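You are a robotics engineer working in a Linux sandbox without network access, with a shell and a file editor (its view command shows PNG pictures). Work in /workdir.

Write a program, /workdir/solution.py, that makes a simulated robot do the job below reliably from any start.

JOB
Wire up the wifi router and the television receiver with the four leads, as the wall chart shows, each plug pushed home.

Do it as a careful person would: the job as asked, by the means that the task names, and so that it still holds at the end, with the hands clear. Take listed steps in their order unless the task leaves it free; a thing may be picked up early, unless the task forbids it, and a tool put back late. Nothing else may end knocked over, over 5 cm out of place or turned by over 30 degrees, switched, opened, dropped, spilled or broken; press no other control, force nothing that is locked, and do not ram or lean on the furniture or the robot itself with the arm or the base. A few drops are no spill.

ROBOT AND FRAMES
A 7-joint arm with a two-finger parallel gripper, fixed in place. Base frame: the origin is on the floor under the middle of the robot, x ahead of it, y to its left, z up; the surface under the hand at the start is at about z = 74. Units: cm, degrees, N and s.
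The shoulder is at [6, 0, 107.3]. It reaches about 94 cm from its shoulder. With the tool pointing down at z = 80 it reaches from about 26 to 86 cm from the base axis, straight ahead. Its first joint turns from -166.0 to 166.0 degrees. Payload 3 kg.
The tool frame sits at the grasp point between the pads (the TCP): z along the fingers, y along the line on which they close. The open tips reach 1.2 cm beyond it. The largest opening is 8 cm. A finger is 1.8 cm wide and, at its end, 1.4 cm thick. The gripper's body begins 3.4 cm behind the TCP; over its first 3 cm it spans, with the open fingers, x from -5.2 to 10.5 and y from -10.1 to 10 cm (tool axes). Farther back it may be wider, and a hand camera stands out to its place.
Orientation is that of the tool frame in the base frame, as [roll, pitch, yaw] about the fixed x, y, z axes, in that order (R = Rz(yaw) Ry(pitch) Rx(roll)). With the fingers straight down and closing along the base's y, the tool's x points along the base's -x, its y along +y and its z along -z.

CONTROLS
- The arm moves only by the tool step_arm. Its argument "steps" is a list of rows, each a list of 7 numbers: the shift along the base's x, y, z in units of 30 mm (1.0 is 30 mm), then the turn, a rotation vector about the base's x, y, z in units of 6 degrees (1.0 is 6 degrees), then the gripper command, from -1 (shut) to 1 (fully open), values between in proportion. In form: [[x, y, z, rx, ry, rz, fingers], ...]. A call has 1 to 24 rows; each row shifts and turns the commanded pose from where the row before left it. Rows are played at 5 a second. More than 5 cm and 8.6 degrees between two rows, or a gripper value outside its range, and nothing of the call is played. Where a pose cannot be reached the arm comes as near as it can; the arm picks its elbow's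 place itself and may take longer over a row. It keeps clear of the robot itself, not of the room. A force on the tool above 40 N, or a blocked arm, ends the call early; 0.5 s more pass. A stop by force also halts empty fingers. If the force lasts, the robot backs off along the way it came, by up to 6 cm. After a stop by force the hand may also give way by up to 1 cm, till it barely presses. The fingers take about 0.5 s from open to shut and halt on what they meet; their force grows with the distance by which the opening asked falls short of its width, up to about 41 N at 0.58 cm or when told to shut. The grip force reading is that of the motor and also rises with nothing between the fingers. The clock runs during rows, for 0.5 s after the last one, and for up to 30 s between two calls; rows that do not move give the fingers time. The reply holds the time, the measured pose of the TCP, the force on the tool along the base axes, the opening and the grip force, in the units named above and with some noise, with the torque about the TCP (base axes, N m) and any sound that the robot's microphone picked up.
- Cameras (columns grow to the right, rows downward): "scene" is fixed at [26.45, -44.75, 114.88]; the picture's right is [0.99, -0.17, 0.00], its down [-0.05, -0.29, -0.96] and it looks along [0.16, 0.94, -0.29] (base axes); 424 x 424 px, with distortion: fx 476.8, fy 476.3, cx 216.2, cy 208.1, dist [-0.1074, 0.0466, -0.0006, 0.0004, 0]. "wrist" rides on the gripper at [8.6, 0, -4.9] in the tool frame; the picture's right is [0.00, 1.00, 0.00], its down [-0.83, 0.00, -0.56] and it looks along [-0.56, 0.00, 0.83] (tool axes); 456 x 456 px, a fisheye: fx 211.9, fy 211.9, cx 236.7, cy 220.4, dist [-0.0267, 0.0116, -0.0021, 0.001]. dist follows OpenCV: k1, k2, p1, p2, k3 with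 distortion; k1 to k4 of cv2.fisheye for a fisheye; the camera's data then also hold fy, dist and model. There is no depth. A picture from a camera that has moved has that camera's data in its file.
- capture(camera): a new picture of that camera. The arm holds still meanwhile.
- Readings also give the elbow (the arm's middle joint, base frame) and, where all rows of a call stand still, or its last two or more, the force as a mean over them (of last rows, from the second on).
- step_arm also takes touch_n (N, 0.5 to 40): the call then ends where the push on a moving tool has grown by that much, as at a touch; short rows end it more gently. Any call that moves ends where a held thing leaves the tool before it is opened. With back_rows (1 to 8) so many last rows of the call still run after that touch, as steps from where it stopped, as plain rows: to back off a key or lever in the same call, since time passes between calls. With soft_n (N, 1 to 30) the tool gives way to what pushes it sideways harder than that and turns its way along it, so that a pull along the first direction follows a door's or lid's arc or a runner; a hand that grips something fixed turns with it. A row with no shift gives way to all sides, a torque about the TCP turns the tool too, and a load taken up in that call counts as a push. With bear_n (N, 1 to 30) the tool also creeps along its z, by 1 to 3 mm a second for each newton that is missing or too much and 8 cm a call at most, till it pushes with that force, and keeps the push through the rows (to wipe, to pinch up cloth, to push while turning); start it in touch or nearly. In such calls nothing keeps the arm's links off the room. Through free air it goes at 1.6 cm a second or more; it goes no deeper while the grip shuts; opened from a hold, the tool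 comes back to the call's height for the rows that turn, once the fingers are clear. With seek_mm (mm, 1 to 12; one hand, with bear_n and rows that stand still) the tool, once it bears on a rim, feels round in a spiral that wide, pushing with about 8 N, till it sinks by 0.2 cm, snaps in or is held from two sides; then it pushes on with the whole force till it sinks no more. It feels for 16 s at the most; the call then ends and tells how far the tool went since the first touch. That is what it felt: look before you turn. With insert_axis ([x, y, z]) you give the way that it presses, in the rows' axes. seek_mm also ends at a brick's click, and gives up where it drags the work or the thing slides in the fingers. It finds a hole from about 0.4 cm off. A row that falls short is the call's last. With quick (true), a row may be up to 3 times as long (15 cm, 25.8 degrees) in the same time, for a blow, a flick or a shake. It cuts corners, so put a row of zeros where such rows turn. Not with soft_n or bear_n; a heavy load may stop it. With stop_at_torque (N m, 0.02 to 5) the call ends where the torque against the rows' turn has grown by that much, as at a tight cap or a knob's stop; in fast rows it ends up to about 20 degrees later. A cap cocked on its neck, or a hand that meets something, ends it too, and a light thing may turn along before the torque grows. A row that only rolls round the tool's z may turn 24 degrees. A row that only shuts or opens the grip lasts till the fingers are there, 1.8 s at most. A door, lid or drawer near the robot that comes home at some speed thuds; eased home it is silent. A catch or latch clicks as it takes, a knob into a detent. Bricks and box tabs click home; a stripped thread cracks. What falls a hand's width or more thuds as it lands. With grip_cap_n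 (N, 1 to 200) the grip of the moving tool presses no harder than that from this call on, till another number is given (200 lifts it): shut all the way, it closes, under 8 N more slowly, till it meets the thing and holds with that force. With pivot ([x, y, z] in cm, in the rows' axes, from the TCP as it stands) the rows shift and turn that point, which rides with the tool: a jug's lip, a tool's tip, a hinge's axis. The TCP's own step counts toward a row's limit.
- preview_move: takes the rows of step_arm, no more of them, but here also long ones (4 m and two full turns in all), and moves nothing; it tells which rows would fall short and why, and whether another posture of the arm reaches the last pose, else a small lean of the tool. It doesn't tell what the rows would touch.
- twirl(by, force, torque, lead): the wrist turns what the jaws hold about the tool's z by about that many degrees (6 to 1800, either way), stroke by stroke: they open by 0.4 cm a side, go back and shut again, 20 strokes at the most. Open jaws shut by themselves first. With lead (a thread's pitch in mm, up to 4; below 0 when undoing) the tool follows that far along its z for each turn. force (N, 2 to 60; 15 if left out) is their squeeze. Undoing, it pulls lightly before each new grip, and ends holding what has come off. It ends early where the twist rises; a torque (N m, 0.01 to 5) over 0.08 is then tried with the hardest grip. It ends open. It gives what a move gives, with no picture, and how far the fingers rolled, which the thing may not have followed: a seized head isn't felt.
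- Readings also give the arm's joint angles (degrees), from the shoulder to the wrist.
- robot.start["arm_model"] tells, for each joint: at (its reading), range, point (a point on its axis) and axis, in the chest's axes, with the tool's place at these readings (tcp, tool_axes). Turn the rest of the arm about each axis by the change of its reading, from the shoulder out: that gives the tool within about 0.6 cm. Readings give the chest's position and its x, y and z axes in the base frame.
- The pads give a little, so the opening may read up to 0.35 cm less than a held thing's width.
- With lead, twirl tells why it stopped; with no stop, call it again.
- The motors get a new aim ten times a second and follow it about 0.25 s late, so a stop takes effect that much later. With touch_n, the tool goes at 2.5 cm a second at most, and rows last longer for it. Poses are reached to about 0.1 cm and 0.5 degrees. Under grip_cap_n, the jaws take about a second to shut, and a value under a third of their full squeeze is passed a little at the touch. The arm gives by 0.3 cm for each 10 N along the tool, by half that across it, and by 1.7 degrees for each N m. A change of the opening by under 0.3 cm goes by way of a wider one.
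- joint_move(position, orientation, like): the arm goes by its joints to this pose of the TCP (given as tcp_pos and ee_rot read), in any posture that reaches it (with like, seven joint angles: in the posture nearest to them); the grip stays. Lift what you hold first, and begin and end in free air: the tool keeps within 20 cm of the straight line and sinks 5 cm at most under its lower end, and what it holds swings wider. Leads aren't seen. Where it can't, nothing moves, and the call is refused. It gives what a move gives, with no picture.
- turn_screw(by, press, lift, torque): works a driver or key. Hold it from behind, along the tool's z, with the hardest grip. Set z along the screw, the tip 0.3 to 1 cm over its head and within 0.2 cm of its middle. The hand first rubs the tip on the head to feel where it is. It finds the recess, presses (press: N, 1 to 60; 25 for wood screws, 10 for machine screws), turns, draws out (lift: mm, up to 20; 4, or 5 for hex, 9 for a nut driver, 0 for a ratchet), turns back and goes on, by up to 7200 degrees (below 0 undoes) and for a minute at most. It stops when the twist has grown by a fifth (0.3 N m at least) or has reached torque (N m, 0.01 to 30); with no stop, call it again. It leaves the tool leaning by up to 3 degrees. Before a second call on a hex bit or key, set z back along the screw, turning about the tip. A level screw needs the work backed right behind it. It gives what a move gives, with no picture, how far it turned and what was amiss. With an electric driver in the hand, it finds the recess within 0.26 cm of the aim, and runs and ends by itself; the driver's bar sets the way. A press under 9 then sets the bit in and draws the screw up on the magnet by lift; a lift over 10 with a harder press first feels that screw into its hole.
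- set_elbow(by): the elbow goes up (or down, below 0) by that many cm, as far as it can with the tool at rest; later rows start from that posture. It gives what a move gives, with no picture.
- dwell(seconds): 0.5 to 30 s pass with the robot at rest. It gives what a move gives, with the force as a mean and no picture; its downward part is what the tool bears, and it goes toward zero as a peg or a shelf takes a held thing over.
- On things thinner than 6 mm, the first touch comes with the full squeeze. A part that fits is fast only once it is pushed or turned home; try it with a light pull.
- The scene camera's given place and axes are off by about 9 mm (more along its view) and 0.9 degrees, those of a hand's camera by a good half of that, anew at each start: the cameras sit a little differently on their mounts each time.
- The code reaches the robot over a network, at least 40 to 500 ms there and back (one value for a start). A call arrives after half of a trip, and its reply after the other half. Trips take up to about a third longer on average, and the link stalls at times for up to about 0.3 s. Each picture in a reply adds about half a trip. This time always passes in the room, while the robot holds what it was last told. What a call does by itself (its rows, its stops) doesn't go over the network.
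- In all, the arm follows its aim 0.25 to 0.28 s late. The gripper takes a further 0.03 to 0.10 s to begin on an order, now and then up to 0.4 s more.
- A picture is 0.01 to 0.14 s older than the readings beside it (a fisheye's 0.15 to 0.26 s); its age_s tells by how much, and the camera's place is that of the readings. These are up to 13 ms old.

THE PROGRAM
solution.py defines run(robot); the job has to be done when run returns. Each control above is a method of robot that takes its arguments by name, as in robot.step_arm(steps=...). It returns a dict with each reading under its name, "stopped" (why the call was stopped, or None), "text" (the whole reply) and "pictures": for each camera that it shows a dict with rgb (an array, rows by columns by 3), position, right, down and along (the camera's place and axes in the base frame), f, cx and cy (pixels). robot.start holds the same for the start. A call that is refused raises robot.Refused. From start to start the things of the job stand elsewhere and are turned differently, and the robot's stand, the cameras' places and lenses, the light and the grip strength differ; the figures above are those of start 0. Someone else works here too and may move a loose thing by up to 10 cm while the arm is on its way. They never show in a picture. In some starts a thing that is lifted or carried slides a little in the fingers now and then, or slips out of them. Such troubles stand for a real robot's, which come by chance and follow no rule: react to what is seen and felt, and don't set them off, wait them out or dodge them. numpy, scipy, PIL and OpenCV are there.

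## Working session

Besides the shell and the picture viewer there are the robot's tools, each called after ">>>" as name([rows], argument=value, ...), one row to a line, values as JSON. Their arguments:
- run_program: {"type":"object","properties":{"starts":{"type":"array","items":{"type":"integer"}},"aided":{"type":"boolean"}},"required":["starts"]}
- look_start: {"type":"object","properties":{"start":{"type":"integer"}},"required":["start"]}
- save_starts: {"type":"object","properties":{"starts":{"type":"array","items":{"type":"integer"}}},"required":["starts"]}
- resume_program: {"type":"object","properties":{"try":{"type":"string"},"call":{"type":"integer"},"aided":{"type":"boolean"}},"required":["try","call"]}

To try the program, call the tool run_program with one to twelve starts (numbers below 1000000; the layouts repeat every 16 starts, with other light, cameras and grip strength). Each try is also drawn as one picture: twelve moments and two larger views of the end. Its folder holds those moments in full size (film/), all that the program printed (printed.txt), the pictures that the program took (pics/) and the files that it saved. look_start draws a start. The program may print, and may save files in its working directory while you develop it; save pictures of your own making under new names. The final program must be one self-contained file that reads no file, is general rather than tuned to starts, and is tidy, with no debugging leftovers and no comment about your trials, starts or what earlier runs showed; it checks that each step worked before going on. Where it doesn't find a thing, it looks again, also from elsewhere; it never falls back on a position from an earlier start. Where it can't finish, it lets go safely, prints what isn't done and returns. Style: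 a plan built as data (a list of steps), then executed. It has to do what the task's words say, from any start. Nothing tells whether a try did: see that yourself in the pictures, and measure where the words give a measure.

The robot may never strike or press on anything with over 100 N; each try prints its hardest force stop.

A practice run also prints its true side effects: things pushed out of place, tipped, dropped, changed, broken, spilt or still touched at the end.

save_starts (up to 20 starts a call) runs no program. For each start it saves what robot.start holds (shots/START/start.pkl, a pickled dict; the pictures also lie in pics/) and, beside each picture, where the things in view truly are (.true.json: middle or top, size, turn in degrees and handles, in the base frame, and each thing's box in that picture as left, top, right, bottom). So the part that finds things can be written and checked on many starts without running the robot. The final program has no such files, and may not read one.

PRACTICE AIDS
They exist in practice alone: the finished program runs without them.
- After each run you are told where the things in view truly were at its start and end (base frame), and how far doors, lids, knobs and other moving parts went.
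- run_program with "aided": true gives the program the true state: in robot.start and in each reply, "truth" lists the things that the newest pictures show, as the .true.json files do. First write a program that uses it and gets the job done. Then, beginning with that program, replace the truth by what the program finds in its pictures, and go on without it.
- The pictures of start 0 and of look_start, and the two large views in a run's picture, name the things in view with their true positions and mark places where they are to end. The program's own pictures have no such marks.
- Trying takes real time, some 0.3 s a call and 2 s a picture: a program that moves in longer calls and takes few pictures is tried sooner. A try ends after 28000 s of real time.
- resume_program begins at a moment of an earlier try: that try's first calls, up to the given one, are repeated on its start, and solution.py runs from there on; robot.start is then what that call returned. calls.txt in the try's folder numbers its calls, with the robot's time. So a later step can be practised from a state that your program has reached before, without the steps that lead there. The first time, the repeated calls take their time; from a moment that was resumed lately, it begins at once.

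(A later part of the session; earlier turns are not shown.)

```bash
cd /workdir && cat src/e_plan.py src/f_arm.py
```

```text
# ---------------------------------------------------------------------------------- making room

NODE_SPACING = 1.8
STIFFNESS = 4000.0
PLUG_DRAG = 14.0
GRIP_BACK = 0.3
PLUG_GRIP_Z = 1.6
FINGERTIP = 1.2
CABLE_OPENING = 1.5
DRAG_SHIFTS = np.arange(2.0, 47.0, 2.0)[:, None, None] * turn("z", np.arange(0.0, 360.0, 15.0)[:, None])[:, :2, 0]
HAND_CORNERS = np.array([(side * across, ahead) for side in (-1, 1)
                         for across, ahead in ((10.1, 2.4), (3.0, 5.0), (10.1, -3.4), (3.0, -10.8))])


def follow(nodes, pinned, held, steps, shifts, swing=0.0):
    """Foresee a cable's shapes as a pair of its nodes is led along: stiff, of fixed length, dragging on the desk.

    held is the first node of the pair. At each step it turns by the swing and moves by one of the trial shifts."""
    count, trials = len(nodes), len(shifts)
    differ = np.diff(np.eye(count), axis=0)
    lengths = np.linalg.norm(differ @ nodes, axis=1)
    rest = np.radians(wrap(np.diff(heading_of(differ @ nodes))))
    stiffness = np.sqrt(STIFFNESS / NODE_SPACING * np.r_[10.0, np.ones(count - 4), 10.0])
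    drag = np.r_[PLUG_DRAG, np.full(count - 2, NODE_SPACING), PLUG_DRAG]
    led = np.isin(np.arange(count), (held, held + 1))
    fixed = led | np.r_[[pinned[0]] * 2, [False] * (count - 4), [pinned[1]] * 2]
    shapes, slid = [np.tile(nodes, (trials, 1, 1))], np.full((trials, count), 0.5)
    for _ in range(steps):
        shape, goal = shapes[-1], shapes[-1].copy()
        middle = shape[:, led].mean(1, keepdims=True)
        goal[:, led] = middle + shifts[:, None] + (shape[:, led] - middle) @ turn("z", swing)[:2, :2].T
        for _ in range(3):
            edges = differ @ shape
            sizes = np.linalg.norm(edges, axis=-1, keepdims=True)
            stretch, slant = ((differ[:, :, None] * rates[:, :, None]).reshape(trials, count - 1, -1)
                              for rates in (edges / sizes, edges[..., ::-1] * [-1, 1] / sizes ** 2))
            rates = np.hstack([40.0 * stretch, stiffness[:, None] * np.diff(slant, axis=1)])
            strain = np.hstack([40.0 * (sizes[..., 0] - lengths),
                                stiffness * (np.radians(wrap(np.diff(heading_of(edges)))) - rest)])
            hold = np.repeat(np.where(fixed, 1e5, drag / slid), 2, axis=1)
            pull = hold * (goal - shape).reshape(trials, -1) - (strain[:, None] @ rates)[:, 0]
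            matrix = rates.transpose(0, 2, 1) @ rates + hold[..., None] * np.eye(2 * count)
            shape = shape + np.linalg.solve(matrix, pull[..., None]).reshape(shape.shape)
            slid = np.linalg.norm(shape - shapes[-1], axis=-1) + 0.05
        shapes.append(shape)
    return np.array(shapes[1:])


def finger_room(at, ahead, opening, tips_z, things):
    """How far the fingers, coming down at each place, stay from the nearest of the things."""
    things = things[things[:, 2] + CABLE_RADIUS > tips_z - 0.15]
    if not len(things):
    offsets, above = things[:, :2] - at[:, None], things[:, 2] + CABLE_RADIUS - tips_z
    along = np.abs((offsets * ahead[:, None]).sum(-1)) - 0.9 - 0.08 * above
    across = np.abs(cross(offsets, ahead[:, None])) - opening / 2 - 1.4 - np.clip(above - 1.8, 0.0, 3.0)
    room = np.hypot(along.clip(0), across.clip(0)) + np.maximum(along, across).clip(max=0)
    return room.min(1) - CABLE_RADIUS


def box_room(at, ahead):
    """How far the hand, gripping on the desk, stays in front of the boxes."""
    return -at[:, 1] - (ahead * [-1, 1] @ HAND_CORNERS.T).max(1)


def desk_room(at, front, side):
    """How far places stay inside margins along the desk's front and sides."""
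    return np.minimum(at[:, 1] - DESK_FRONT_Y - front, DESK_HALF_X - np.abs(at[:, 0]) - side)


def short_of(margins, wanted):
    return np.clip(wanted - np.asarray(margins), 0.0, None)


def grip_height(cable_z):
    return max(FINGERTIP + 0.17, cable_z - 0.3)


@dataclass(frozen=True)
class Drag:
    """Take a cable at a place, lift it so far, turn it by the swing and move it along."""
    colour: str
    at: np.ndarray
    heading: float
    lift: float
    swing: float
    shift: np.ndarray


@dataclass(frozen=True)
class Scene:
    """The leads as last seen, and what follows from that for the hand."""
    leads: dict
    crossings: list
    standing_out: dict
    wiring: dict
    shoulder: np.ndarray

    def others(self, colour):
        return [lead for lead in self.leads.values() if lead.colour != colour]

    def taken_sockets(self, colour):
        return [socket for socket, seated in zip(self.wiring[colour], self.leads[colour].seated) if seated]

    def things(self, colour):
        return np.vstack([lead.outline() for lead in self.others(colour)])

    def lies_on(self, upper, lower):
        return any((crossing.upper, crossing.lower) == (upper, lower) for crossing in self.crossings)

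    def nodes(self, colour):
        return resample(self.leads[colour].line, NODE_SPACING)

    def distance(self, colour, points):
        """How far points lie from a lead, seen from above."""
        return np.minimum(cKDTree(self.leads[colour].line[:, :2]).query(points, distance_upper_bound=5.0)[0], 5.0)

    def wrist_room(self, at, ahead):
        """How much further the wrist could turn to the right, in tens of degrees."""
        return 0.1 * (112.0 + heading_of(ahead) - heading_of(at - self.shoulder))

    def plug_margins(self, colour, end, shapes, things):
        """For each shape of a lead, by how much a plug meets each need for being picked up; below zero it fails."""
        ordered = shapes[:, ::-1] if end else shapes
        ahead = unit(ordered[:, 0] - ordered[:, 1])
        at = ordered[:, 0] - GRIP_BACK * ahead
        route = np.linspace(at, np.tile([SOCKETS[self.wiring[colour][end]][0], -6.0], (len(at), 1)), 40, axis=1)
        hooked = np.zeros(len(at), bool)
        for other in self.others(colour):
            on_top = self.lies_on(colour, other.colour) and not self.lies_on(other.colour, colour)
            if all(other.seated) and not on_top:
                hooked |= np.all([self.distance(other.colour, line).min(1) < 1.0 for line in (shapes, route)], 0)
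        opening = self.leads[colour].shape.width + 0.9
        facing = np.interp(np.abs(heading_of(ahead)), (0, 75, 115, 180), (8.0, 0.5, 0.0, -6.0))
        return np.array([finger_room(at, ahead, opening, PLUG_GRIP_Z - FINGERTIP, things) - 0.2,
                         box_room(at, ahead) - 0.2,
                         0.5 * (np.linalg.norm(at - self.shoulder, axis=1) - 37.0),
                         desk_room(at, 1.5, 1.5),
                         np.minimum(facing, self.wrist_room(at, ahead)),
                         np.where(hooked, -3.0, 3.0)])

    def is_free(self, colour, end):
        """Whether a plug lies level where it can be picked up and carried to its socket."""
        lead = self.leads[colour]
        plug = lead.plugs[end]
        things = np.vstack([self.things(colour), lead.outline(skip=end * (len(lead.line) - 1))])
        level = plug.at[2] < lead.shape.height / 2 + 0.6 and abs(plug.axes[2, 1]) < np.sin(np.radians(15))
        return level and self.plug_margins(colour, end, self.nodes(colour)[None, :, :2], things).min() > 0

    def plugs_cost(self, colour, shapes, weights):
        """How badly the loose plugs of each shape of a lead lie."""
        things = self.things(colour)[::2]
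        return sum(weight * short_of(self.plug_margins(colour, end, shapes, things), 1.8).sum(0)
                   for end, weight in enumerate(weights) if not self.leads[colour].seated[end])

    def grips(self, colour):
        """The places where the fingers can take a cable, as (node, place, direction, room)."""
        lead, nodes, found = self.leads[colour], self.nodes(colour), []
        for node in range(2, len(nodes) - 3):
            at = (nodes[node] + nodes[node + 1]) / 2
            ahead = unit((nodes[node + 1] - nodes[node])[:2])
            ahead *= 1 if ahead @ (unit(at[:2] - self.shoulder) + [-0.3, 1.0]) > 0 else -1
            things = np.vstack([self.things(colour), lead.outline(skip=(node + 0.5) * NODE_SPACING / STEP)])
            room = min(finger_room(at[None, :2], ahead[None], CABLE_OPENING, grip_height(at[2]) - FINGERTIP, things)[0],
                       box_room(at[None, :2], ahead[None])[0])
            held_by_socket = any(seated and span * NODE_SPACING < 13.0
                                 for seated, span in zip(lead.seated, (node, len(nodes) - 2 - node)))
            on_desk = at[1] > DESK_FRONT_Y - 0.3 and np.linalg.norm(at[:2] - self.shoulder) > 29.0
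            if room > 0.25 and on_desk and not held_by_socket:
                found.append((node, at, ahead, room))
        return found

    def open_shifts(self, colour, node, at, ahead, hop):
        """Which of the trial shifts of a gripped cable keep the fingers clear and leave a seated plug some slack."""
        lead, nodes = self.leads[colour], self.nodes(colour)[:, :2]
        places = (at[:2] + DRAG_SHIFTS).reshape(-1, 2)
        middles = (at[:2] + DRAG_SHIFTS - DRAG_SHIFTS[0] / 2).reshape(-1, 2)
        aheads = np.tile(ahead, (len(places), 1))
        margins = [box_room(places, aheads), self.wrist_room(places, aheads), desk_room(places, 0.5, 0.0)]
        for other in self.others(colour):
            if not hop or (any(other.seated) and not self.lies_on(colour, other.colour)):
                margins += [finger_room(spots, aheads, 0.5, 0.3, other.outline()) - 0.2 for spots in (places, middles)]
        clear = np.minimum.accumulate(np.min(margins, 0).reshape(DRAG_SHIFTS.shape[:2])).ravel() > 0
        clear &= finger_room(places, aheads, CABLE_OPENING, 0.3, self.things(colour)) > 0.1
        for seated, index, span in zip(lead.seated, (0, -1), (node, len(nodes) - 2 - node)):
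            if seated:
                clear &= np.linalg.norm(places - nodes[index] + [0, 4], axis=1) < (span * NODE_SPACING - 5) * 0.85
        return clear.reshape(DRAG_SHIFTS.shape[:2])

    def untidiness(self, colour, shapes):
        """The cost of each shape of a lead for nearing the desk's edges, the boxes or leads that it was clear of."""
        loose = shapes[:, [index for index, seated in zip((0, -1), self.leads[colour].seated) if not seated]]
        margins = [loose[..., 1] - DESK_FRONT_Y, DESK_HALF_X - np.abs(loose[..., 0]), -loose[..., 1]]
        cost = 3.0 * short_of(margins, 4.0).sum((0, 2)) + 0.5 * short_of(shapes[..., 1].min(1), DESK_FRONT_Y - 2.0)
        for other in self.others(colour):
            if not self.lies_on(colour, other.colour) and not self.lies_on(other.colour, colour):
                cost += short_of(self.distance(other.colour, shapes).min(1), 1.5)
        return cost

    def best_drag(self, colour, cost_of, tried):
        """The drag of a lead that leads to the shape of least cost, or None.

        The places of earlier drags are shunned, and after two of them the cable may be turned as well."""
        nodes, seated, grips = self.nodes(colour)[:, :2], self.leads[colour].seated, self.grips(colour)
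        unders = [crossing.at[:2] for crossing in self.crossings if crossing.lower == colour]
        swings = (0.0, 45.0, -45.0) if len(tried) > 1 else (0.0,)
        best = np.inf, None
        for (node, at, ahead, room), swing in product(grips[::1 + len(grips) // 12], swings):
            hop = all(np.linalg.norm(place - at[:2]) > 14.0 for place in unders)
            clear = self.open_shifts(colour, node, at, turn("z", swing)[:2, :2] @ ahead, hop)
            if not clear.any():
                continue
            steps = clear.nonzero()[0].max() + 1
            turned = follow(nodes, seated, node, 4, np.zeros((1, 2)), swing / 4)[-1, 0]
            shapes, shifts = follow(turned, seated, node, steps, DRAG_SHIFTS[0])[clear[:steps]], DRAG_SHIFTS[clear]
            cost = cost_of(shapes) + self.untidiness(colour, shapes) + 0.04 * np.linalg.norm(shifts, axis=1)
            cost += 0.01 * abs(swing) + short_of(room, 0.8)
            cost += 0.15 * short_of(np.linalg.norm(at[:2] - self.shoulder), 38.0)
            cost += sum(3.0 * (np.linalg.norm(at - place) < 3.0) for place in tried)
            if cost.min() < best[0]:
                lift = 4.0 if hop else 0.3
                best = cost.min(), Drag(colour, at, float(heading_of(ahead)), lift, swing, shifts[cost.argmin()])
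        return best[1]


# ---------------------------------------------------------------------------------- the arm

class Arm:
    """The robot, spoken to in the bench frame."""

    def __init__(self, robot):
        self.robot = robot
        self.reading = robot.start
        self.bench = small_pose(np.zeros(6))
        self.seat = small_pose(np.zeros(6))
        self.aim = self.measured()
        self.opening = 8.0
        self.clicked = False

    def measured(self):
        return Pose(np.array(self.reading["tcp_pos"], float), turn("xyz", self.reading["ee_rot"]))

    @property
    def pose(self):
        return self.bench.inverse() @ self.measured()

    @property
    def shoulder(self):
        return self.bench.inverse().apply([*self.robot.start["arm_model"]["point"][0][:2], 0.0])[:2]

    @property
    def gap(self):
        return float(self.reading["finger_gap"])

    def row(self, shift=(0, 0, 0), twist=(0, 0, 0)):
        return [float(v) for v in (*np.divide(shift, 3.0), *np.divide(twist, 6.0), self.opening / 4.0 - 1.0)]

    def play(self, rows, **options):
        """Play rows; False if the robot ended them early or fell short."""
        for first in range(0, len(rows), 24):
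            self.reading = self.robot.step_arm(steps=rows[first:first + 24], **options)
            self.clicked |= any(word in line for line in self.reading["text"].splitlines() if line.startswith("heard")
                                for word in ("snap", "click"))
            if self.reading["stopped"] or "out of reach" in self.reading["text"]:
                self.aim = self.measured()
                return False
        return True

    def move(self, *poses, pace=3.5, rest=3, **options):
        """Go through the poses in straight lines, at so many cm a row, and settle."""
        rows = []
        for pose in poses:
            goal = self.bench @ pose
            shift = goal.at - self.aim.at
            twist = twist_of(goal.axes @ self.aim.axes.T)
            count = int(max(1, np.ceil(np.linalg.norm(shift) / pace), np.ceil(np.linalg.norm(twist) / 7.0)))
            rows += [self.row(shift / count, twist / count)] * count
            self.aim = goal
        arrived = self.play(rows + [self.row()] * rest, **options)
        if arrived and rest:
            error = self.aim.inverse() @ self.measured()
            self.aim = self.aim @ small_pose(np.r_[error.at, twist_of(error.axes)] / 2)
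        return arrived

    def go(self, *poses, **options):
        """A move that is expected to meet nothing."""
        if not self.move(*poses, **options):
            raise Trouble(self.reading["stopped"] or "a place is out of reach")

    def unwind(self, pose):
        """Go by the joints to a pose, with the elbow up and the wrist unrolled."""
        goal = self.bench @ pose
        outward, facing = (float(heading_of(self.bench.axes[:2, :2] @ way)) + 90.0
                           for way in (pose.at[:2] - self.shoulder, -pose.axes[:2, 0]))
        angles = Rotation.from_matrix(goal.axes).as_euler("xyz", degrees=True)
        self.reading = self.robot.joint_move(position=goal.at.tolist(), orientation=angles.tolist(),
                                             like=[wrap(outward), 5.0, 0.0, 140.0, 0.0, 35.0, wrap(outward - facing)])
        self.aim = self.measured()

    def set_fingers(self, opening):
        self.opening = float(np.clip(opening, 0.0, 8.0))
        self.play([self.row()] * 3)

    def rise(self, height):
        """Draw the fingers straight up, open them wide so that nothing clings, and go on up away from the wall."""
        pose = self.pose
        if pose.at[2] < height - 0.5:
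            self.move(pose.shifted(min(4.0, height - pose.at[2]) * UP), rest=0)
            self.set_fingers(8.0)
            self.move(Pose(np.array([pose.at[0], min(pose.at[1], -5.0), height]), pose.axes), rest=0)

    def raw_view(self):
        return View.of(self.robot.capture(camera="wrist")["pictures"]["wrist"], self.measured())

    def in_bench(self, raw):
        into = self.bench.inverse()
        return replace(raw, pose=into @ raw.pose @ self.seat, hand=into @ raw.hand)

    def sight(self):
        return Sight.of(self.in_bench(self.raw_view()), self.gap)
```

```bash
cd /workdir && cat src/g_job.py
```

```text
# ---------------------------------------------------------------------------------- the job

LEAN = 5.0
TRAVEL_Z = 12.0
CARRY_Z = 7.0
GUARD_N = 4.0
PUSH_N = 18.0
HOME = hand_pose((0, -14, 17), 0, 10)
CALIBRATION_POSES = [hand_pose(*pose) for pose in (
    ((-14, -11, 12), 35, 0, 0), ((-27, -7, 10), 0, 8, 22), ((-14, -11, 12), -35, 10, 0), ((1, -7, 10), 0, 5, -22),
    ((14, -11, 12), 35, 5, 0), ((25, -7, 10), 0, 8, 22), ((14, -11, 12), -35, -5, 0))]


def survey_poses(offset):
    """A zigzag over the desk, so that cables running either way show their height."""
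    return [hand_pose((x + offset, -5, 17)) if k % 2 else hand_pose((x + offset, -19, 16 - abs(offset) / 2), 0, -10)
            for k, x in enumerate(range(-36, 37, 12))]


class Job:
    def __init__(self, robot):
        self.arm = Arm(robot)
        self.wiring = None
        self.scene = None
        self.dragged_at = []
        self.deepest = {}
        self.doubtful = set()

    # Getting to know the place.

    def find_bench(self):
        arm, pictures = self.arm, self.arm.robot.start["pictures"]
        views = [View.of(pictures["scene"]), View.of(pictures["wrist"], arm.measured())]
        for heading in (30.0, -60.0, 30.0, None):
            bench, fit = locate_bench(views)
            if fit > 0.6:
                arm.bench = bench
                return
            if heading is None:
                raise Trouble("the equipment is not in sight")
            arm.go(Pose(turn("z", heading) @ arm.pose.at, turn("z", heading) @ arm.pose.axes))
            views = [View.of(arm.robot.capture(camera="scene")["pictures"]["scene"]), *views[1:], arm.raw_view()]

    def measure_sockets(self):
        arm = self.arm
        arm.go(hand_pose((arm.pose.at[0], -18, max(arm.pose.at[2], 24))), rest=0)
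        for offset in ((0, 0, 0), (0, -4, 2), (-6, -2, 0), (6, -2, 0)):
            arm.go(HOME.shifted(offset))
            view = arm.raw_view()
            correction, fit = match_socket_row(arm.in_bench(view))
            if fit > 0.6:
                break
        else:
            raise Trouble("the sockets do not show")
        arm.bench = arm.bench @ correction
        sightings = []
        for number, pose in enumerate([None, *CALIBRATION_POSES]):
            if pose:
                arm.go(pose)
                view = arm.raw_view()
            found = find_sockets(arm.in_bench(view), 1.5 if number < 3 else 0.7, arm.gap)
            if found:
                sightings.append((view, found))
                arm.bench, arm.seat, error = fit_bench(sightings, arm.bench)
        if len(sightings) < 6 or error > 0.4:
            raise Trouble("the sockets' places do not agree between pictures")

    def read_wall_chart(self):
        for y, z in ((-7, 24), (-10, 26), (-6, 22)):
            self.wiring = read_chart([self.look_from(hand_pose((x, y, z), 0, 8)).view for x in (17, 0, -17)])
            if self.wiring:
                return
        raise Trouble("the wall chart cannot be read")

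    def survey(self):
        """Look over the whole desk, from other places too if a lead is not made out."""
        arm, sights = self.arm, []
        self.scene = None
        arm.rise(TRAVEL_Z)
        arm.opening = 8.0
        for offset in (0.0, 5.0, -4.0):
            poses = survey_poses(offset)
            sights = sights[-7:] if offset > 0 else []
            for pose in poses if arm.pose.at[0] < 0 else poses[::-1]:
                self.keep_posture()
                sights.append(self.look_from(pose))
            volumes = carve(sights)
            leads = {colour: find_lead(sights, volumes[colour], colour, self.wiring[colour]) for colour in LEADS}
            if all(leads.values()):
                crossings = [c for pair in combinations(leads.values(), 2) for c in find_crossings(sights, *pair)]
                depths = {socket: standing_out(sights, colour, socket) for colour, lead in leads.items()
                          for socket, seated in zip(self.wiring[colour], lead.seated) if seated}
                self.deepest = {socket: min(depth, self.deepest.get(socket, 0.3)) for socket, depth in depths.items()}
                self.scene = Scene(leads, crossings, depths, self.wiring, arm.shoulder)
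                return
        raise Trouble("cannot make out the " + " and the ".join(c for c in LEADS if not leads[c]) + " lead")

    def keep_posture(self):
        """Return to a plain posture if the elbow has wandered or the wrist has rolled over."""
        arm = self.arm
        joints = np.abs(arm.reading["joint angles"])
        if joints[2] > 50.0 or joints[4] > 100.0:
            arm.move(Pose(np.array([arm.pose.at[0], -18.0, 17.0]), arm.pose.axes), rest=0)
            arm.move(HOME)
            arm.unwind(HOME)

    def look_from(self, pose):
        """A sight from a pose, or from as near to it as the arm comes."""
        if not self.arm.move(pose) and self.arm.reading["stopped"]:
            raise Trouble(self.arm.reading["stopped"])
        return self.arm.sight()

    # Making room.

    def shut_on(self, grip):
        """Come down round something, feeling the way, and shut the fingers."""
        arm = self.arm
        down = (arm.move(grip.shifted(0.6 * UP), pace=0.5, rest=0, touch_n=GUARD_N)
                and arm.move(grip, pace=0.12, touch_n=GUARD_N))
        if not down and arm.pose.at[2] > grip.at[2] + 0.15:
            raise Trouble("something is in the way of the fingers")
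        arm.set_fingers(0.0)

    def drag(self, drag):
        arm = self.arm
        self.dragged_at.append(drag.at)
        grip = hand_pose([*drag.at[:2], grip_height(drag.at[2])], drag.heading)
        arm.opening = CABLE_OPENING
        arm.go(grip.shifted([0, 0, TRAVEL_Z - 2]), grip.shifted([0, 0, 4.0]))
        patch = grid(np.linspace(-0.6, 0.6, 13), np.linspace(-0.8, 0.8, 5), 0)
        between = Pose(drag.at, turn("z", drag.heading)).apply(patch)
        if arm.sight().mask(drag.colour, between)[0].max(0).mean() < 0.4:
            raise Trouble(f"the {drag.colour} cable is not where it was")
        self.shut_on(grip)
        if not 0.12 < arm.gap < 0.7:
            raise Trouble(f"missed the {drag.colour} cable")
        self.doubtful.update(self.wiring[drag.colour])
        turned = hand_pose(grip.at + drag.lift * UP, drag.heading + drag.swing)
        route = [grip.shifted(drag.lift * UP), *map(turned.shifted, np.linspace((0, 0, 0), (*drag.shift, 0), 6))]
        arm.move(*map(self.eased, route), pace=1.0, rest=0, touch_n=GUARD_N)
        if arm.gap < 0.12:
            raise Trouble(f"the {drag.colour} cable has slipped out")
        down = hand_pose([*arm.pose.at[:2], FINGERTIP + 0.45], heading_of(-arm.pose.axes[:, 0]))
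        arm.move(down, pace=1.0, rest=0, touch_n=GUARD_N)
        arm.set_fingers(CABLE_OPENING)

    def eased(self, pose):
        """Close to the robot, tip the hand outward so that the wrist stays bent."""
        outward = np.r_[pose.at[:2] - self.arm.shoulder, 0.0]
        tip = float(np.clip(42.0 - np.linalg.norm(outward), 0.0, 12.0))
        tipping = small_pose([0, 0, 0, *(tip * np.cross(UP, unit(outward)))])
        return Pose(pose.at + 0.03 * tip * UP, tipping.axes @ pose.axes)

    def next_end(self, colour):
        """The end to plug in next: a free one, and the one that pulls the lead after it."""
        lead, xs = self.scene.leads[colour], [SOCKETS[name][0] for name in self.wiring[colour]]
        if any(lead.seated):
            return lead.seated.index(False)
        leading = int(lead.plugs[0].at[0] + lead.plugs[1].at[0] < sum(xs))
        room_for_other = (lead.plugs[leading].at[0] - xs[1 - leading]) * (1 if leading else -1) > 5.0
        swap = room_for_other and not self.scene.is_free(colour, leading) and self.scene.is_free(colour, 1 - leading)
        return 1 - leading if swap else leading

    def hindrances(self, colour, end, stubborn):
        """The leads to drag before this plug can go in, the most pressing first, each with a cost to bring down."""
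        scene = self.scene
        lead = scene.leads[colour]
        spot = lead.plugs[end].at[:2]
        left, right = (SOCKETS[name][0] for name in self.wiring[colour])
        loose = [other for other in scene.others(colour) if not all(other.seated)]

        def still_on_top(shapes):
            overlap = (short_of(scene.distance(colour, shapes), 3.5) ** 2).sum(1)
            return 0.5 * overlap + scene.plugs_cost(other.colour, shapes, (0.15, 0.15))

        def still_shut_in(shapes):
            return 2.0 * np.abs(shapes[..., 1].min(1) + 27.0) + short_of(scene.distance(colour, shapes).min(1), 4.0)

        def still_beside(shapes):
            room = np.linalg.norm(shapes - spot, axis=-1).min(1)
            passed_over = np.abs(winding(shapes - spot) - winding(other.line[:, :2] - spot)) > 180.0
            return 2.0 * short_of(room, 4.8) + 20.0 * passed_over + scene.plugs_cost(other.colour, shapes, (0.15, 0.15))

        def still_awkward(shapes):
            moved = np.linalg.norm(shapes[:, -end] - spot, axis=1)
            return scene.plugs_cost(colour, shapes, (0.4, 1.0) if end else (1.0, 0.4)) + stubborn * short_of(moved, 4.0)

        for other in [] if any(lead.seated) else loose:
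            x, y = other.line[:, 0], other.line[:, 1]
            in_loop = ((x > left - 3) & (x < right + 3)).any() and y.min() > -25.3
            if scene.lies_on(other.colour, colour):
                yield other.colour, still_on_top
            elif CABLE_LENGTHS[colour] > 40 and in_loop and not any(other.seated):
                yield other.colour, still_shut_in
        if stubborn or not scene.is_free(colour, end):
            for other in loose if len(self.dragged_at) % 2 else []:
                if scene.distance(other.colour, spot) < 3.5:
                    yield other.colour, still_beside
            yield colour, still_awkward

    # Handling a plug.

    def locate_plug(self, colour, end):
        """Measure a loose plug from close by, ending right above it; glare may spoil one of the pictures."""
        arm, plug = self.arm, self.scene.leads[colour].plugs[end]
        heading = heading_of(plug.axes[:, 1])
        spot = Pose(plug.at * [1, 1, 0], turn("z", heading))
        arm.opening = 5.0
        sights = []
        for offset in ((-5.0, 3.0, 10.0), (5.0, 3.0, 10.0), (0.0, 0.0, 6.5)):
            at = spot.apply(offset)
            sights.append(self.look_from(hand_pose((at[0], min(at[1], -4.0), at[2]), heading)))
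        seen, overlaps = fit_plug(sights, colour, plug, (1, 1, 0.3, 6, 6, 20))
        if np.median(overlaps) < 0.72 or min(overlaps) < 0.35 or np.linalg.norm(seen.at - plug.at) > 0.8:
            raise Trouble(f"the {colour} plug is not where it was")
        return Pose(np.array([*seen.at[:2], SHAPES[LEADS[colour]].height / 2]), turn("z", heading_of(seen.axes[:, 1])))

    def grasp(self, colour, plug):
        """Take a level plug by its sides; gives its pose in the hand."""
        arm, shape = self.arm, SHAPES[LEADS[colour]]
        at = plug.apply([0.0, -GRIP_BACK, PLUG_GRIP_Z - shape.height / 2])
        grip = hand_pose(at, heading_of(plug.axes[:, 1]), LEAN)
        arm.opening = shape.width + 0.9
        arm.go(grip.shifted([0, 0, 4.0]))
        self.shut_on(grip)
        self.check_hold(colour)
        return Pose((arm.pose.inverse() @ plug).at * [1, 0, 1], hand_pose((0, 0, 0), 0, LEAN).axes.T)

    def check_hold(self, colour):
        if not -0.3 < self.arm.gap - SHAPES[LEADS[colour]].width < 0.15:
            raise Trouble(f"the {colour} plug is not squarely in the fingers")

    def carry(self, colour, socket):
        """Bring the plug in front of its socket; a long way ends a little beyond, to draw slack along."""
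        arm, x = self.arm, SOCKETS[socket][0]
        start = arm.pose
        route = [start.shifted([0, 0, CARRY_Z - start.at[2]])]
        if abs(x - start.at[0]) > 28.0:
            route.append(hand_pose((x + 5.0 * np.sign(x - start.at[0]), -11.0, CARRY_Z), 0, LEAN))
        arrived = arm.move(*route, hand_pose((x, -7.5, CARRY_Z), 0, LEAN), pace=1.0, touch_n=GUARD_N)
        self.check_hold(colour)
        if not arrived:
            raise Trouble(f"the {colour} lead has caught on something")

    def push(self, colour, socket, held):
        """Press the held plug inward, feeling for the way; whether it snapped in or reached its full depth."""
        arm = self.arm
        arm.play([arm.row()] * 2, bear_n=PUSH_N, seek_mm=4, insert_axis=[float(v) for v in arm.bench.axes[:, 1]])
        arm.aim = arm.measured()
        self.check_hold(colour)
        return arm.clicked or abs(seated_pose(colour, socket).at[1] - (arm.pose @ held).at[1]) < 0.3

    def insert(self, colour, socket, held):
        arm, shape = self.arm, SHAPES[LEADS[colour]]
        for rise in (0.0, 0.5, -0.5):
            mouth = seated_pose(colour, socket).shifted([0.0, -shape.nose_length, rise]) @ held.inverse()
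            arm.clicked = False
            arm.go(mouth.shifted(-1.8 * INWARD), pace=1.0, rest=0, touch_n=GUARD_N)
            if arm.move(mouth.shifted(-0.7 * INWARD), pace=0.5, touch_n=GUARD_N):
                arm.move(mouth.shifted(0.4 * INWARD), pace=0.25, rest=0, touch_n=2.5)
            self.check_hold(colour)
            if self.push(colour, socket, held):
                return
            arm.move(arm.pose.shifted(-1.2 * INWARD), pace=0.4, rest=0)
        raise Trouble(f"the {colour} plug does not go into {socket}")

    def lay_down(self, colour):
        """Put the plug in the fingers on a free place of the desk."""
        arm, here = self.arm, self.arm.pose
        places = grid(here.at[0] + np.arange(-14.0, 15.0), np.arange(-21.0, -8.0), 0).reshape(-1, 3)[:, :2]
        places = places[np.abs(places[:, 0]) < DESK_HALF_X - 4]
        room = finger_room(places, np.tile(INWARD[:2], (len(places), 1)), 3.0, 0.3, self.scene.things(colour))
        place = places[np.argmax(np.minimum(room, 2.0) - 0.08 * np.linalg.norm(places - here.at[:2], axis=1))]
        arm.move(Pose(np.array([here.at[0], min(here.at[1], -6.0), here.at[2]]), here.axes),
                 hand_pose((*place, CARRY_Z), 0, LEAN), pace=1.0, rest=0, touch_n=GUARD_N)
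        arm.move(arm.pose.shifted([0, 0, PLUG_GRIP_Z + 0.1 - arm.pose.at[2]]), pace=0.5, rest=0, touch_n=GUARD_N)

    def let_go(self):
        if self.arm.opening == 0.0:
            self.arm.set_fingers(self.arm.gap + 0.9)
        self.arm.rise(TRAVEL_Z)

    def plug_in(self, colour, end):
        socket = self.wiring[colour][end]
        held = self.grasp(colour, self.locate_plug(colour, end))
        try:
            self.carry(colour, socket)
            self.insert(colour, socket, held)
        except Trouble:
            if self.arm.gap > 0.12:
                self.lay_down(colour)
            raise
        self.dragged_at = []
        self.doubtful = self.doubtful - {socket} if self.arm.clicked else self.doubtful | {socket}

    def press_home(self, colour, socket):
        """Push in again a plug that has worked loose, did not click or had its cable pulled at."""
        plug = seated_pose(colour, socket).shifted((self.deepest[socket] - self.scene.standing_out[socket]) * INWARD)
        self.arm.go(hand_pose((plug.at[0], -5.0, TRAVEL_Z), 0, LEAN), rest=0)
        self.arm.clicked = False
        if not self.push(colour, socket, self.grasp(colour, plug)):
            raise Trouble(f"the {colour} plug does not go home in {socket}")
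        self.deepest[socket] = np.inf
        self.doubtful.discard(socket)

    # A lead from start to end.

    def is_home(self, socket):
        return socket in self.deepest and self.scene.standing_out[socket] < self.deepest[socket] + 0.14

    def next_move(self, colour, stubborn):
        """What to do next for a lead, as a method and its arguments; None when both its plugs are home."""
        lead = self.scene.leads[colour]
        for socket in self.scene.taken_sockets(colour):
            if not self.is_home(socket) or (all(lead.seated) and socket in self.doubtful):
                return self.press_home, colour, socket
        if all(lead.seated):
            return None
        end = self.next_end(colour)
        for hindrance in self.hindrances(colour, end, stubborn):
            drag = self.scene.best_drag(*hindrance, self.dragged_at)
            if drag:
                return self.drag, drag
        return self.plug_in, colour, end

    def connect(self, colour):
        """Work on a lead, looking again after every move, until both its plugs are home."""
        self.dragged_at, failures = [], 0
        if self.scene is None:
            self.survey()
        for _ in range(16):
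            move = self.next_move(colour, failures > 1)
            if move is None:
                return
            try:
                self.keep_posture()
                move[0](*move[1:])
                failures = 0
            except Trouble as trouble:
                print(f"{colour} lead: {trouble}; looking again")
                failures += 1
            self.let_go()
            self.survey()
        if self.next_move(colour, False):
            raise Trouble("its plugs are not both home")

    def order(self):
        """Short leads first, as they then hang clear of the desk; among equals the one that lies on top."""
        def rank(colour):
            equals = [other for other in LEADS if CABLE_LENGTHS[other] == CABLE_LENGTHS[colour]]
            covered = any(self.scene.lies_on(other, colour) for other in equals)
            return CABLE_LENGTHS[colour], covered, -max(self.scene.leads[colour].line[:, 1].min(), -26.0)
        return sorted(LEADS, key=rank)

    def unfinished(self):
        return [f"the {colour} plug is not seen home in {socket}" for colour in LEADS for socket in self.wiring[colour]
                if self.scene is None or not self.is_home(socket)]

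    def withdraw(self):
        self.let_go()
        self.arm.go(HOME.shifted([0, -4, 6]))


# ---------------------------------------------------------------------------------- the plan

@dataclass(frozen=True)
class Step:
    what: str
    action: object
    arguments: tuple = ()
    vital: bool = False


def preparation(job):
    return [Step("find the equipment", job.find_bench, vital=True),
            Step("measure the sockets", job.measure_sockets, vital=True),
            Step("read the wall chart", job.read_wall_chart, vital=True),
            Step("find the leads", job.survey, vital=True)]


def wiring_plan(job):
    """Each lead is connected, and gone over again once the others are in."""
    steps = [Step(f"{verb} the {colour} lead ({' to '.join(job.wiring[colour])})", job.connect, (colour,))
             for verb in ("connect", "check") for colour in job.order()]
    return [*steps, Step("take the hand clear", job.withdraw)]


def execute(job, plan):
    """Carry out the steps in turn; False if a vital one failed."""
    for step in plan:
        try:
            step.action(*step.arguments)
        except (Trouble, job.arm.robot.Refused) as trouble:
            print(f"Could not {step.what}: {trouble}")
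            job.let_go()
            if step.vital:
                return False
    return True


def run(robot):
    job = Job(robot)
    if execute(job, preparation(job)):
        execute(job, wiring_plan(job))
        undone = job.unfinished()
    else:
        undone = ["no lead is connected"]
    print("Not done: " + "; ".join(undone) if undone else "Done: all eight plugs are home.")
```

```bash
cd /workdir && cat shim.py t_calls.py t_story.py mkresume.py; ls runs/018_start91 runs/017_start91; ls runs | tail -40
```

```text
# ---- development recorder
import pickle as _pk, time as _tm, builtins as _bi
_LOG=open('dbg.txt','w')
def dbg(*a): _bi.print(*a,file=_LOG,flush=True)
def print(*a): dbg('PRINT',*a); _bi.print(*a)
class _Rec:
    def __init__(s,robot,replay=None,upto=0):
        s._r=robot; s.log=[]; s.Refused=robot.Refused if robot is not None else Exception
        s.old=replay; s.upto=upto; s.truth=None
        s.start=replay[0][2] if replay else robot.start
        s._add('start',{},s.start)
    def _add(s,name,k,r):
        q=dict(r)
        q['pictures']={c:{**p,'rgb':cv2.imencode('.png',np.asarray(p['rgb']))[1]} for c,p in r.get('pictures',{}).items()}
        s.log.append((name,k,q))
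    def __getattr__(s,name):
        def call(**k):
            i=len(s.log)
            if s.old and i<=s.upto:
                assert s.old[i][0]==name,(i,name,s.old[i][0]); r=s.old[i][2]
            else: r=getattr(s._r,name)(**k)
            s._add(name,k,r)
            if name=='joint_move': dbg('     posture',i,_r(s.log[-2][2].get('joint angles',0),0),_r(r['joint angles'],0),r['stopped'])
            if name=='capture' and 'truth' in r: s.truth=r['truth']
            for l in r['text'].split('\n'):
                if 'leant' in l or 'out of reach' in l or (l.startswith('heard') and l!='heard: snap') or (l.startswith('stopped') and 'as much as was asked' not in l and 'it sank and bears' not in l): dbg('     !',i,l[:170])
            ja=r.get('joint angles')
            if ja and abs(ja[4])>75: dbg('     ! joints',i,ja)
            return r
        return call
def _load(path):
    L=_pk.load(open(path,'rb'))
    for _,_,r in L:
        for p in r['pictures'].values(): p['rgb']=cv2.imdecode(p['rgb'],cv2.IMREAD_UNCHANGED)
    return L
def _r(v,n=1): return np.round(np.asarray(v,float),n).tolist()
def _ang(p): return _r(Rotation.from_matrix(p.axes).as_euler('ZXY',degrees=True),0)
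def _truth(job,colour,near):
    T=[(job.arm.bench.inverse().apply(t['centre']),t.get('yaw'),t.get('tilt')) for t in job.arm.robot.truth or [] if t['name']==colour+' plug']
    return min(T,key=lambda t:np.linalg.norm(t[0]-near)) if T else None
_SCENES=[]
def _wrap(name,before=None,after=None):
    f=getattr(Job,name)
    def g(self,*a):
        if before: before(self,*a)
        r=f(self,*a)
        if after: after(self,r,*a)
        return r
    setattr(Job,name,g)
def _n(j): return f"[{len(j.arm.robot.log)-1} {j.arm.reading['time_s']:.0f}s]"
def _scene(j,r):
    s=j.scene; _SCENES.append((len(j.arm.robot.log)-1,{c:(l.line,[(p.at,p.axes) for p in l.plugs],l.seated) for c,l in s.leads.items()}))
    dbg(_n(j),'scene',' | '.join(c[:3]+' '+' '.join('IN' if st else '%.0f,%.0f,%.1f/%.0f,%.0f,%.0f'%(*p.at,*_ang(p)) for p,st in zip(l.plugs,l.seated)) for c,l in s.leads.items()),[c.upper[:3]+'>'+c.lower[:3] for c in s.crossings])
def _located(j,p,c,e):
    t=_truth(j,c,p.at); dbg(_n(j),'plug',c,e,_r(p.at[:2]),_ang(p)[0],'err',t and (_r(p.at-t[0],2),t[1] is not None and round(wrap(_ang(p)[0]-t[1]-45)),t[2]))
def _grasped(j,held,c,p):
    if _HAND: j.arm.sight()
def _ins0(j,c,s,held):
    if _HAND: j.arm.sight()
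    p=j.arm.pose@held; t=_truth(j,c,p.at)
    if t and (np.linalg.norm(t[0]-p.at-[0,-.2*(c=='black'),0])>.3 or abs((t[2] or 90)-90)>4): dbg(_n(j),'SLID? gap',j.arm.gap,'held',_r(held.at,2),'true-held',_r(t[0]-p.at,2),t[2])
def _push1(j,r,c,s,held): dbg(_n(j),'push',s,r,j.arm.clicked,j.arm.gap,_r((j.arm.pose@held).at-seated_pose(c,s).at,2))
def _drag0(j,d):
    _SCENES.append((len(j.arm.robot.log)-1,(d.colour,d.at,d.shift)))
    dbg(_n(j),'drag',(d.colour,_r(d.at),round(d.heading),d.lift,d.swing,_r(d.shift)))
def _drag1(j,r,d):
    if np.linalg.norm(j.arm.pose.at[:2]-d.at[:2]-d.shift)>1: dbg('   DRAG SHORT',_r(j.arm.pose.at))
_hindrances=Job.hindrances
def _hind(j,c,e,st):
    for r in _hindrances(j,c,e,st):
        dbg('   hindered',c,e,st,'move',r[0],r[1].__name__,_r(j.scene.plug_margins(c,e,j.scene.nodes(c)[None,:,:2],j.scene.things(c))[:,0])); yield r
Job.hindrances=_hind
def _cal(j,r):
    a=j.arm; dbg('bench',_r(a.bench.at,2),'shoulder',_r(a.shoulder)); _pk.dump(((a.bench.at,a.bench.axes),(a.seat.at,a.seat.axes)),open('cal.pkl','wb'))
_wrap('survey',None,_scene); _wrap('locate_plug',None,_located); _wrap('grasp',None,_grasped); _wrap('insert',_ins0); _wrap('push',None,_push1)
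_wrap('drag',_drag0,_drag1); _wrap('measure_sockets',None,_cal); _wrap('press_home',lambda j,c,s:dbg('PRESS',s,j.deepest[s],j.scene.standing_out[s])); _wrap('lay_down',lambda j,c:dbg('LAY',c))
_HAND=False
_REPLAY=None
_run=run
def run(robot):
    rec=_Rec(robot,_load(_REPLAY[0]),_REPLAY[1]) if _REPLAY else _Rec(robot)
    try: _run(rec)
    finally: _pk.dump(rec.log,open('rec.pkl','wb')); _pk.dump(_SCENES,open('scenes.pkl','wb'))
import pickle,sys,numpy as np
from dev import loadsrc
g=loadsrc(); run=sys.argv[1]; L=pickle.load(open(run+'/rec.pkl','rb')); B=g['Pose'](*pickle.load(open(run+'/cal.pkl','rb'))[0])
for i in range(int(sys.argv[2]),int(sys.argv[3])+1):
    n,k,r=L[i]
    if n=='capture': continue
    p=B.inverse()@g['Pose'](np.array(r['tcp_pos'],float),g['turn']('xyz',r['ee_rot']))
    print(i,len(k.get('steps',[])),{a:b for a,b in k.items() if a not in('steps','insert_axis')},p.at.round(2),g['twist_of'](p.axes@g['hand_pose']((0,0,0)).axes.T).round(1),'F',(np.array(r['force'])@B.axes).round(1),'T',(np.array(r['ft_torque'])@B.axes).round(2),r['finger_gap'],str(r['stopped'])[:200])
from t_plan import *
# t_story.py run first last : the scenes of a run, with the drag that followed each
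run=sys.argv[1]; S=pickle.load(open(run+'/scenes.pkl','rb')); ims=[]
for n,s in S:
    if isinstance(s,dict):
        im=canvas(str(n)); ims.append(im)
        for c,(line,plugs,seated) in s.items(): drawlead(im,c,line,[Pose(*p) for p in plugs])
    else: cv2.arrowedLine(im,px(s[1]),px(s[1][:2]+s[2]),(0,160,0),2,tipLength=.15)
cv2.imwrite('v/a.png',mont(ims[int(sys.argv[2]):int(sys.argv[3])],2))
import pickle,sys,glob,re
(b,s)=pickle.load(open(sys.argv[1]+'/cal.pkl','rb')); sh=re.search(r'shoulder (\[.*\])',open(sys.argv[1]+'/dbg.txt').read())[1]
open('solution.py','w').write(''.join(open(f).read() for f in sorted(glob.glob('src/*.py'))+['shim.py'])+f'''
def _prep(job):
    a=job.arm
    a.bench=Pose(np.array({b[0].tolist()}),np.array({b[1].tolist()})); a.seat=Pose(np.array({s[0].tolist()}),np.array({s[1].tolist()}))
    job.wiring={{'red':['router POWER','panel POWER'],'black':['panel SCREEN','receiver VIDEO'],'yellow':['router WAN','panel WIFI'],'blue':['panel FILMS','receiver LAN']}}
    _cal(job,None)
    return [Step("find the leads", job.survey, vital=True)]
preparation=_prep
Arm.shoulder=property(lambda a:np.array({sh}))
''')
runs/017_start91:
cal.pkl
calls.txt
dbg.txt
film
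film.png
pics
printed.txt
rec.pkl
scenes.pkl
solution.py

runs/018_start91:
cal.pkl
calls.txt
dbg.txt
film
film.png
pics
printed.txt
rec.pkl
scenes.pkl
solution.py
011_start27
011_start28
011_start29
011_start30
012_start23
012_start34
012_start35
012_start38
012_start41
012_start42
012_start43
012_start46
013_start17
013_start18
013_start25
013_start31
013_start32
013_start36
013_start37
013_start39
013_start40
013_start54
013_start59
013_start62
014_start59
015_start33
015_start44
015_start45
015_start50
015_start51
015_start55
015_start56
015_start58
015_start70
015_start75
015_start78
015_start91
016_start33
017_start91
018_start91
```

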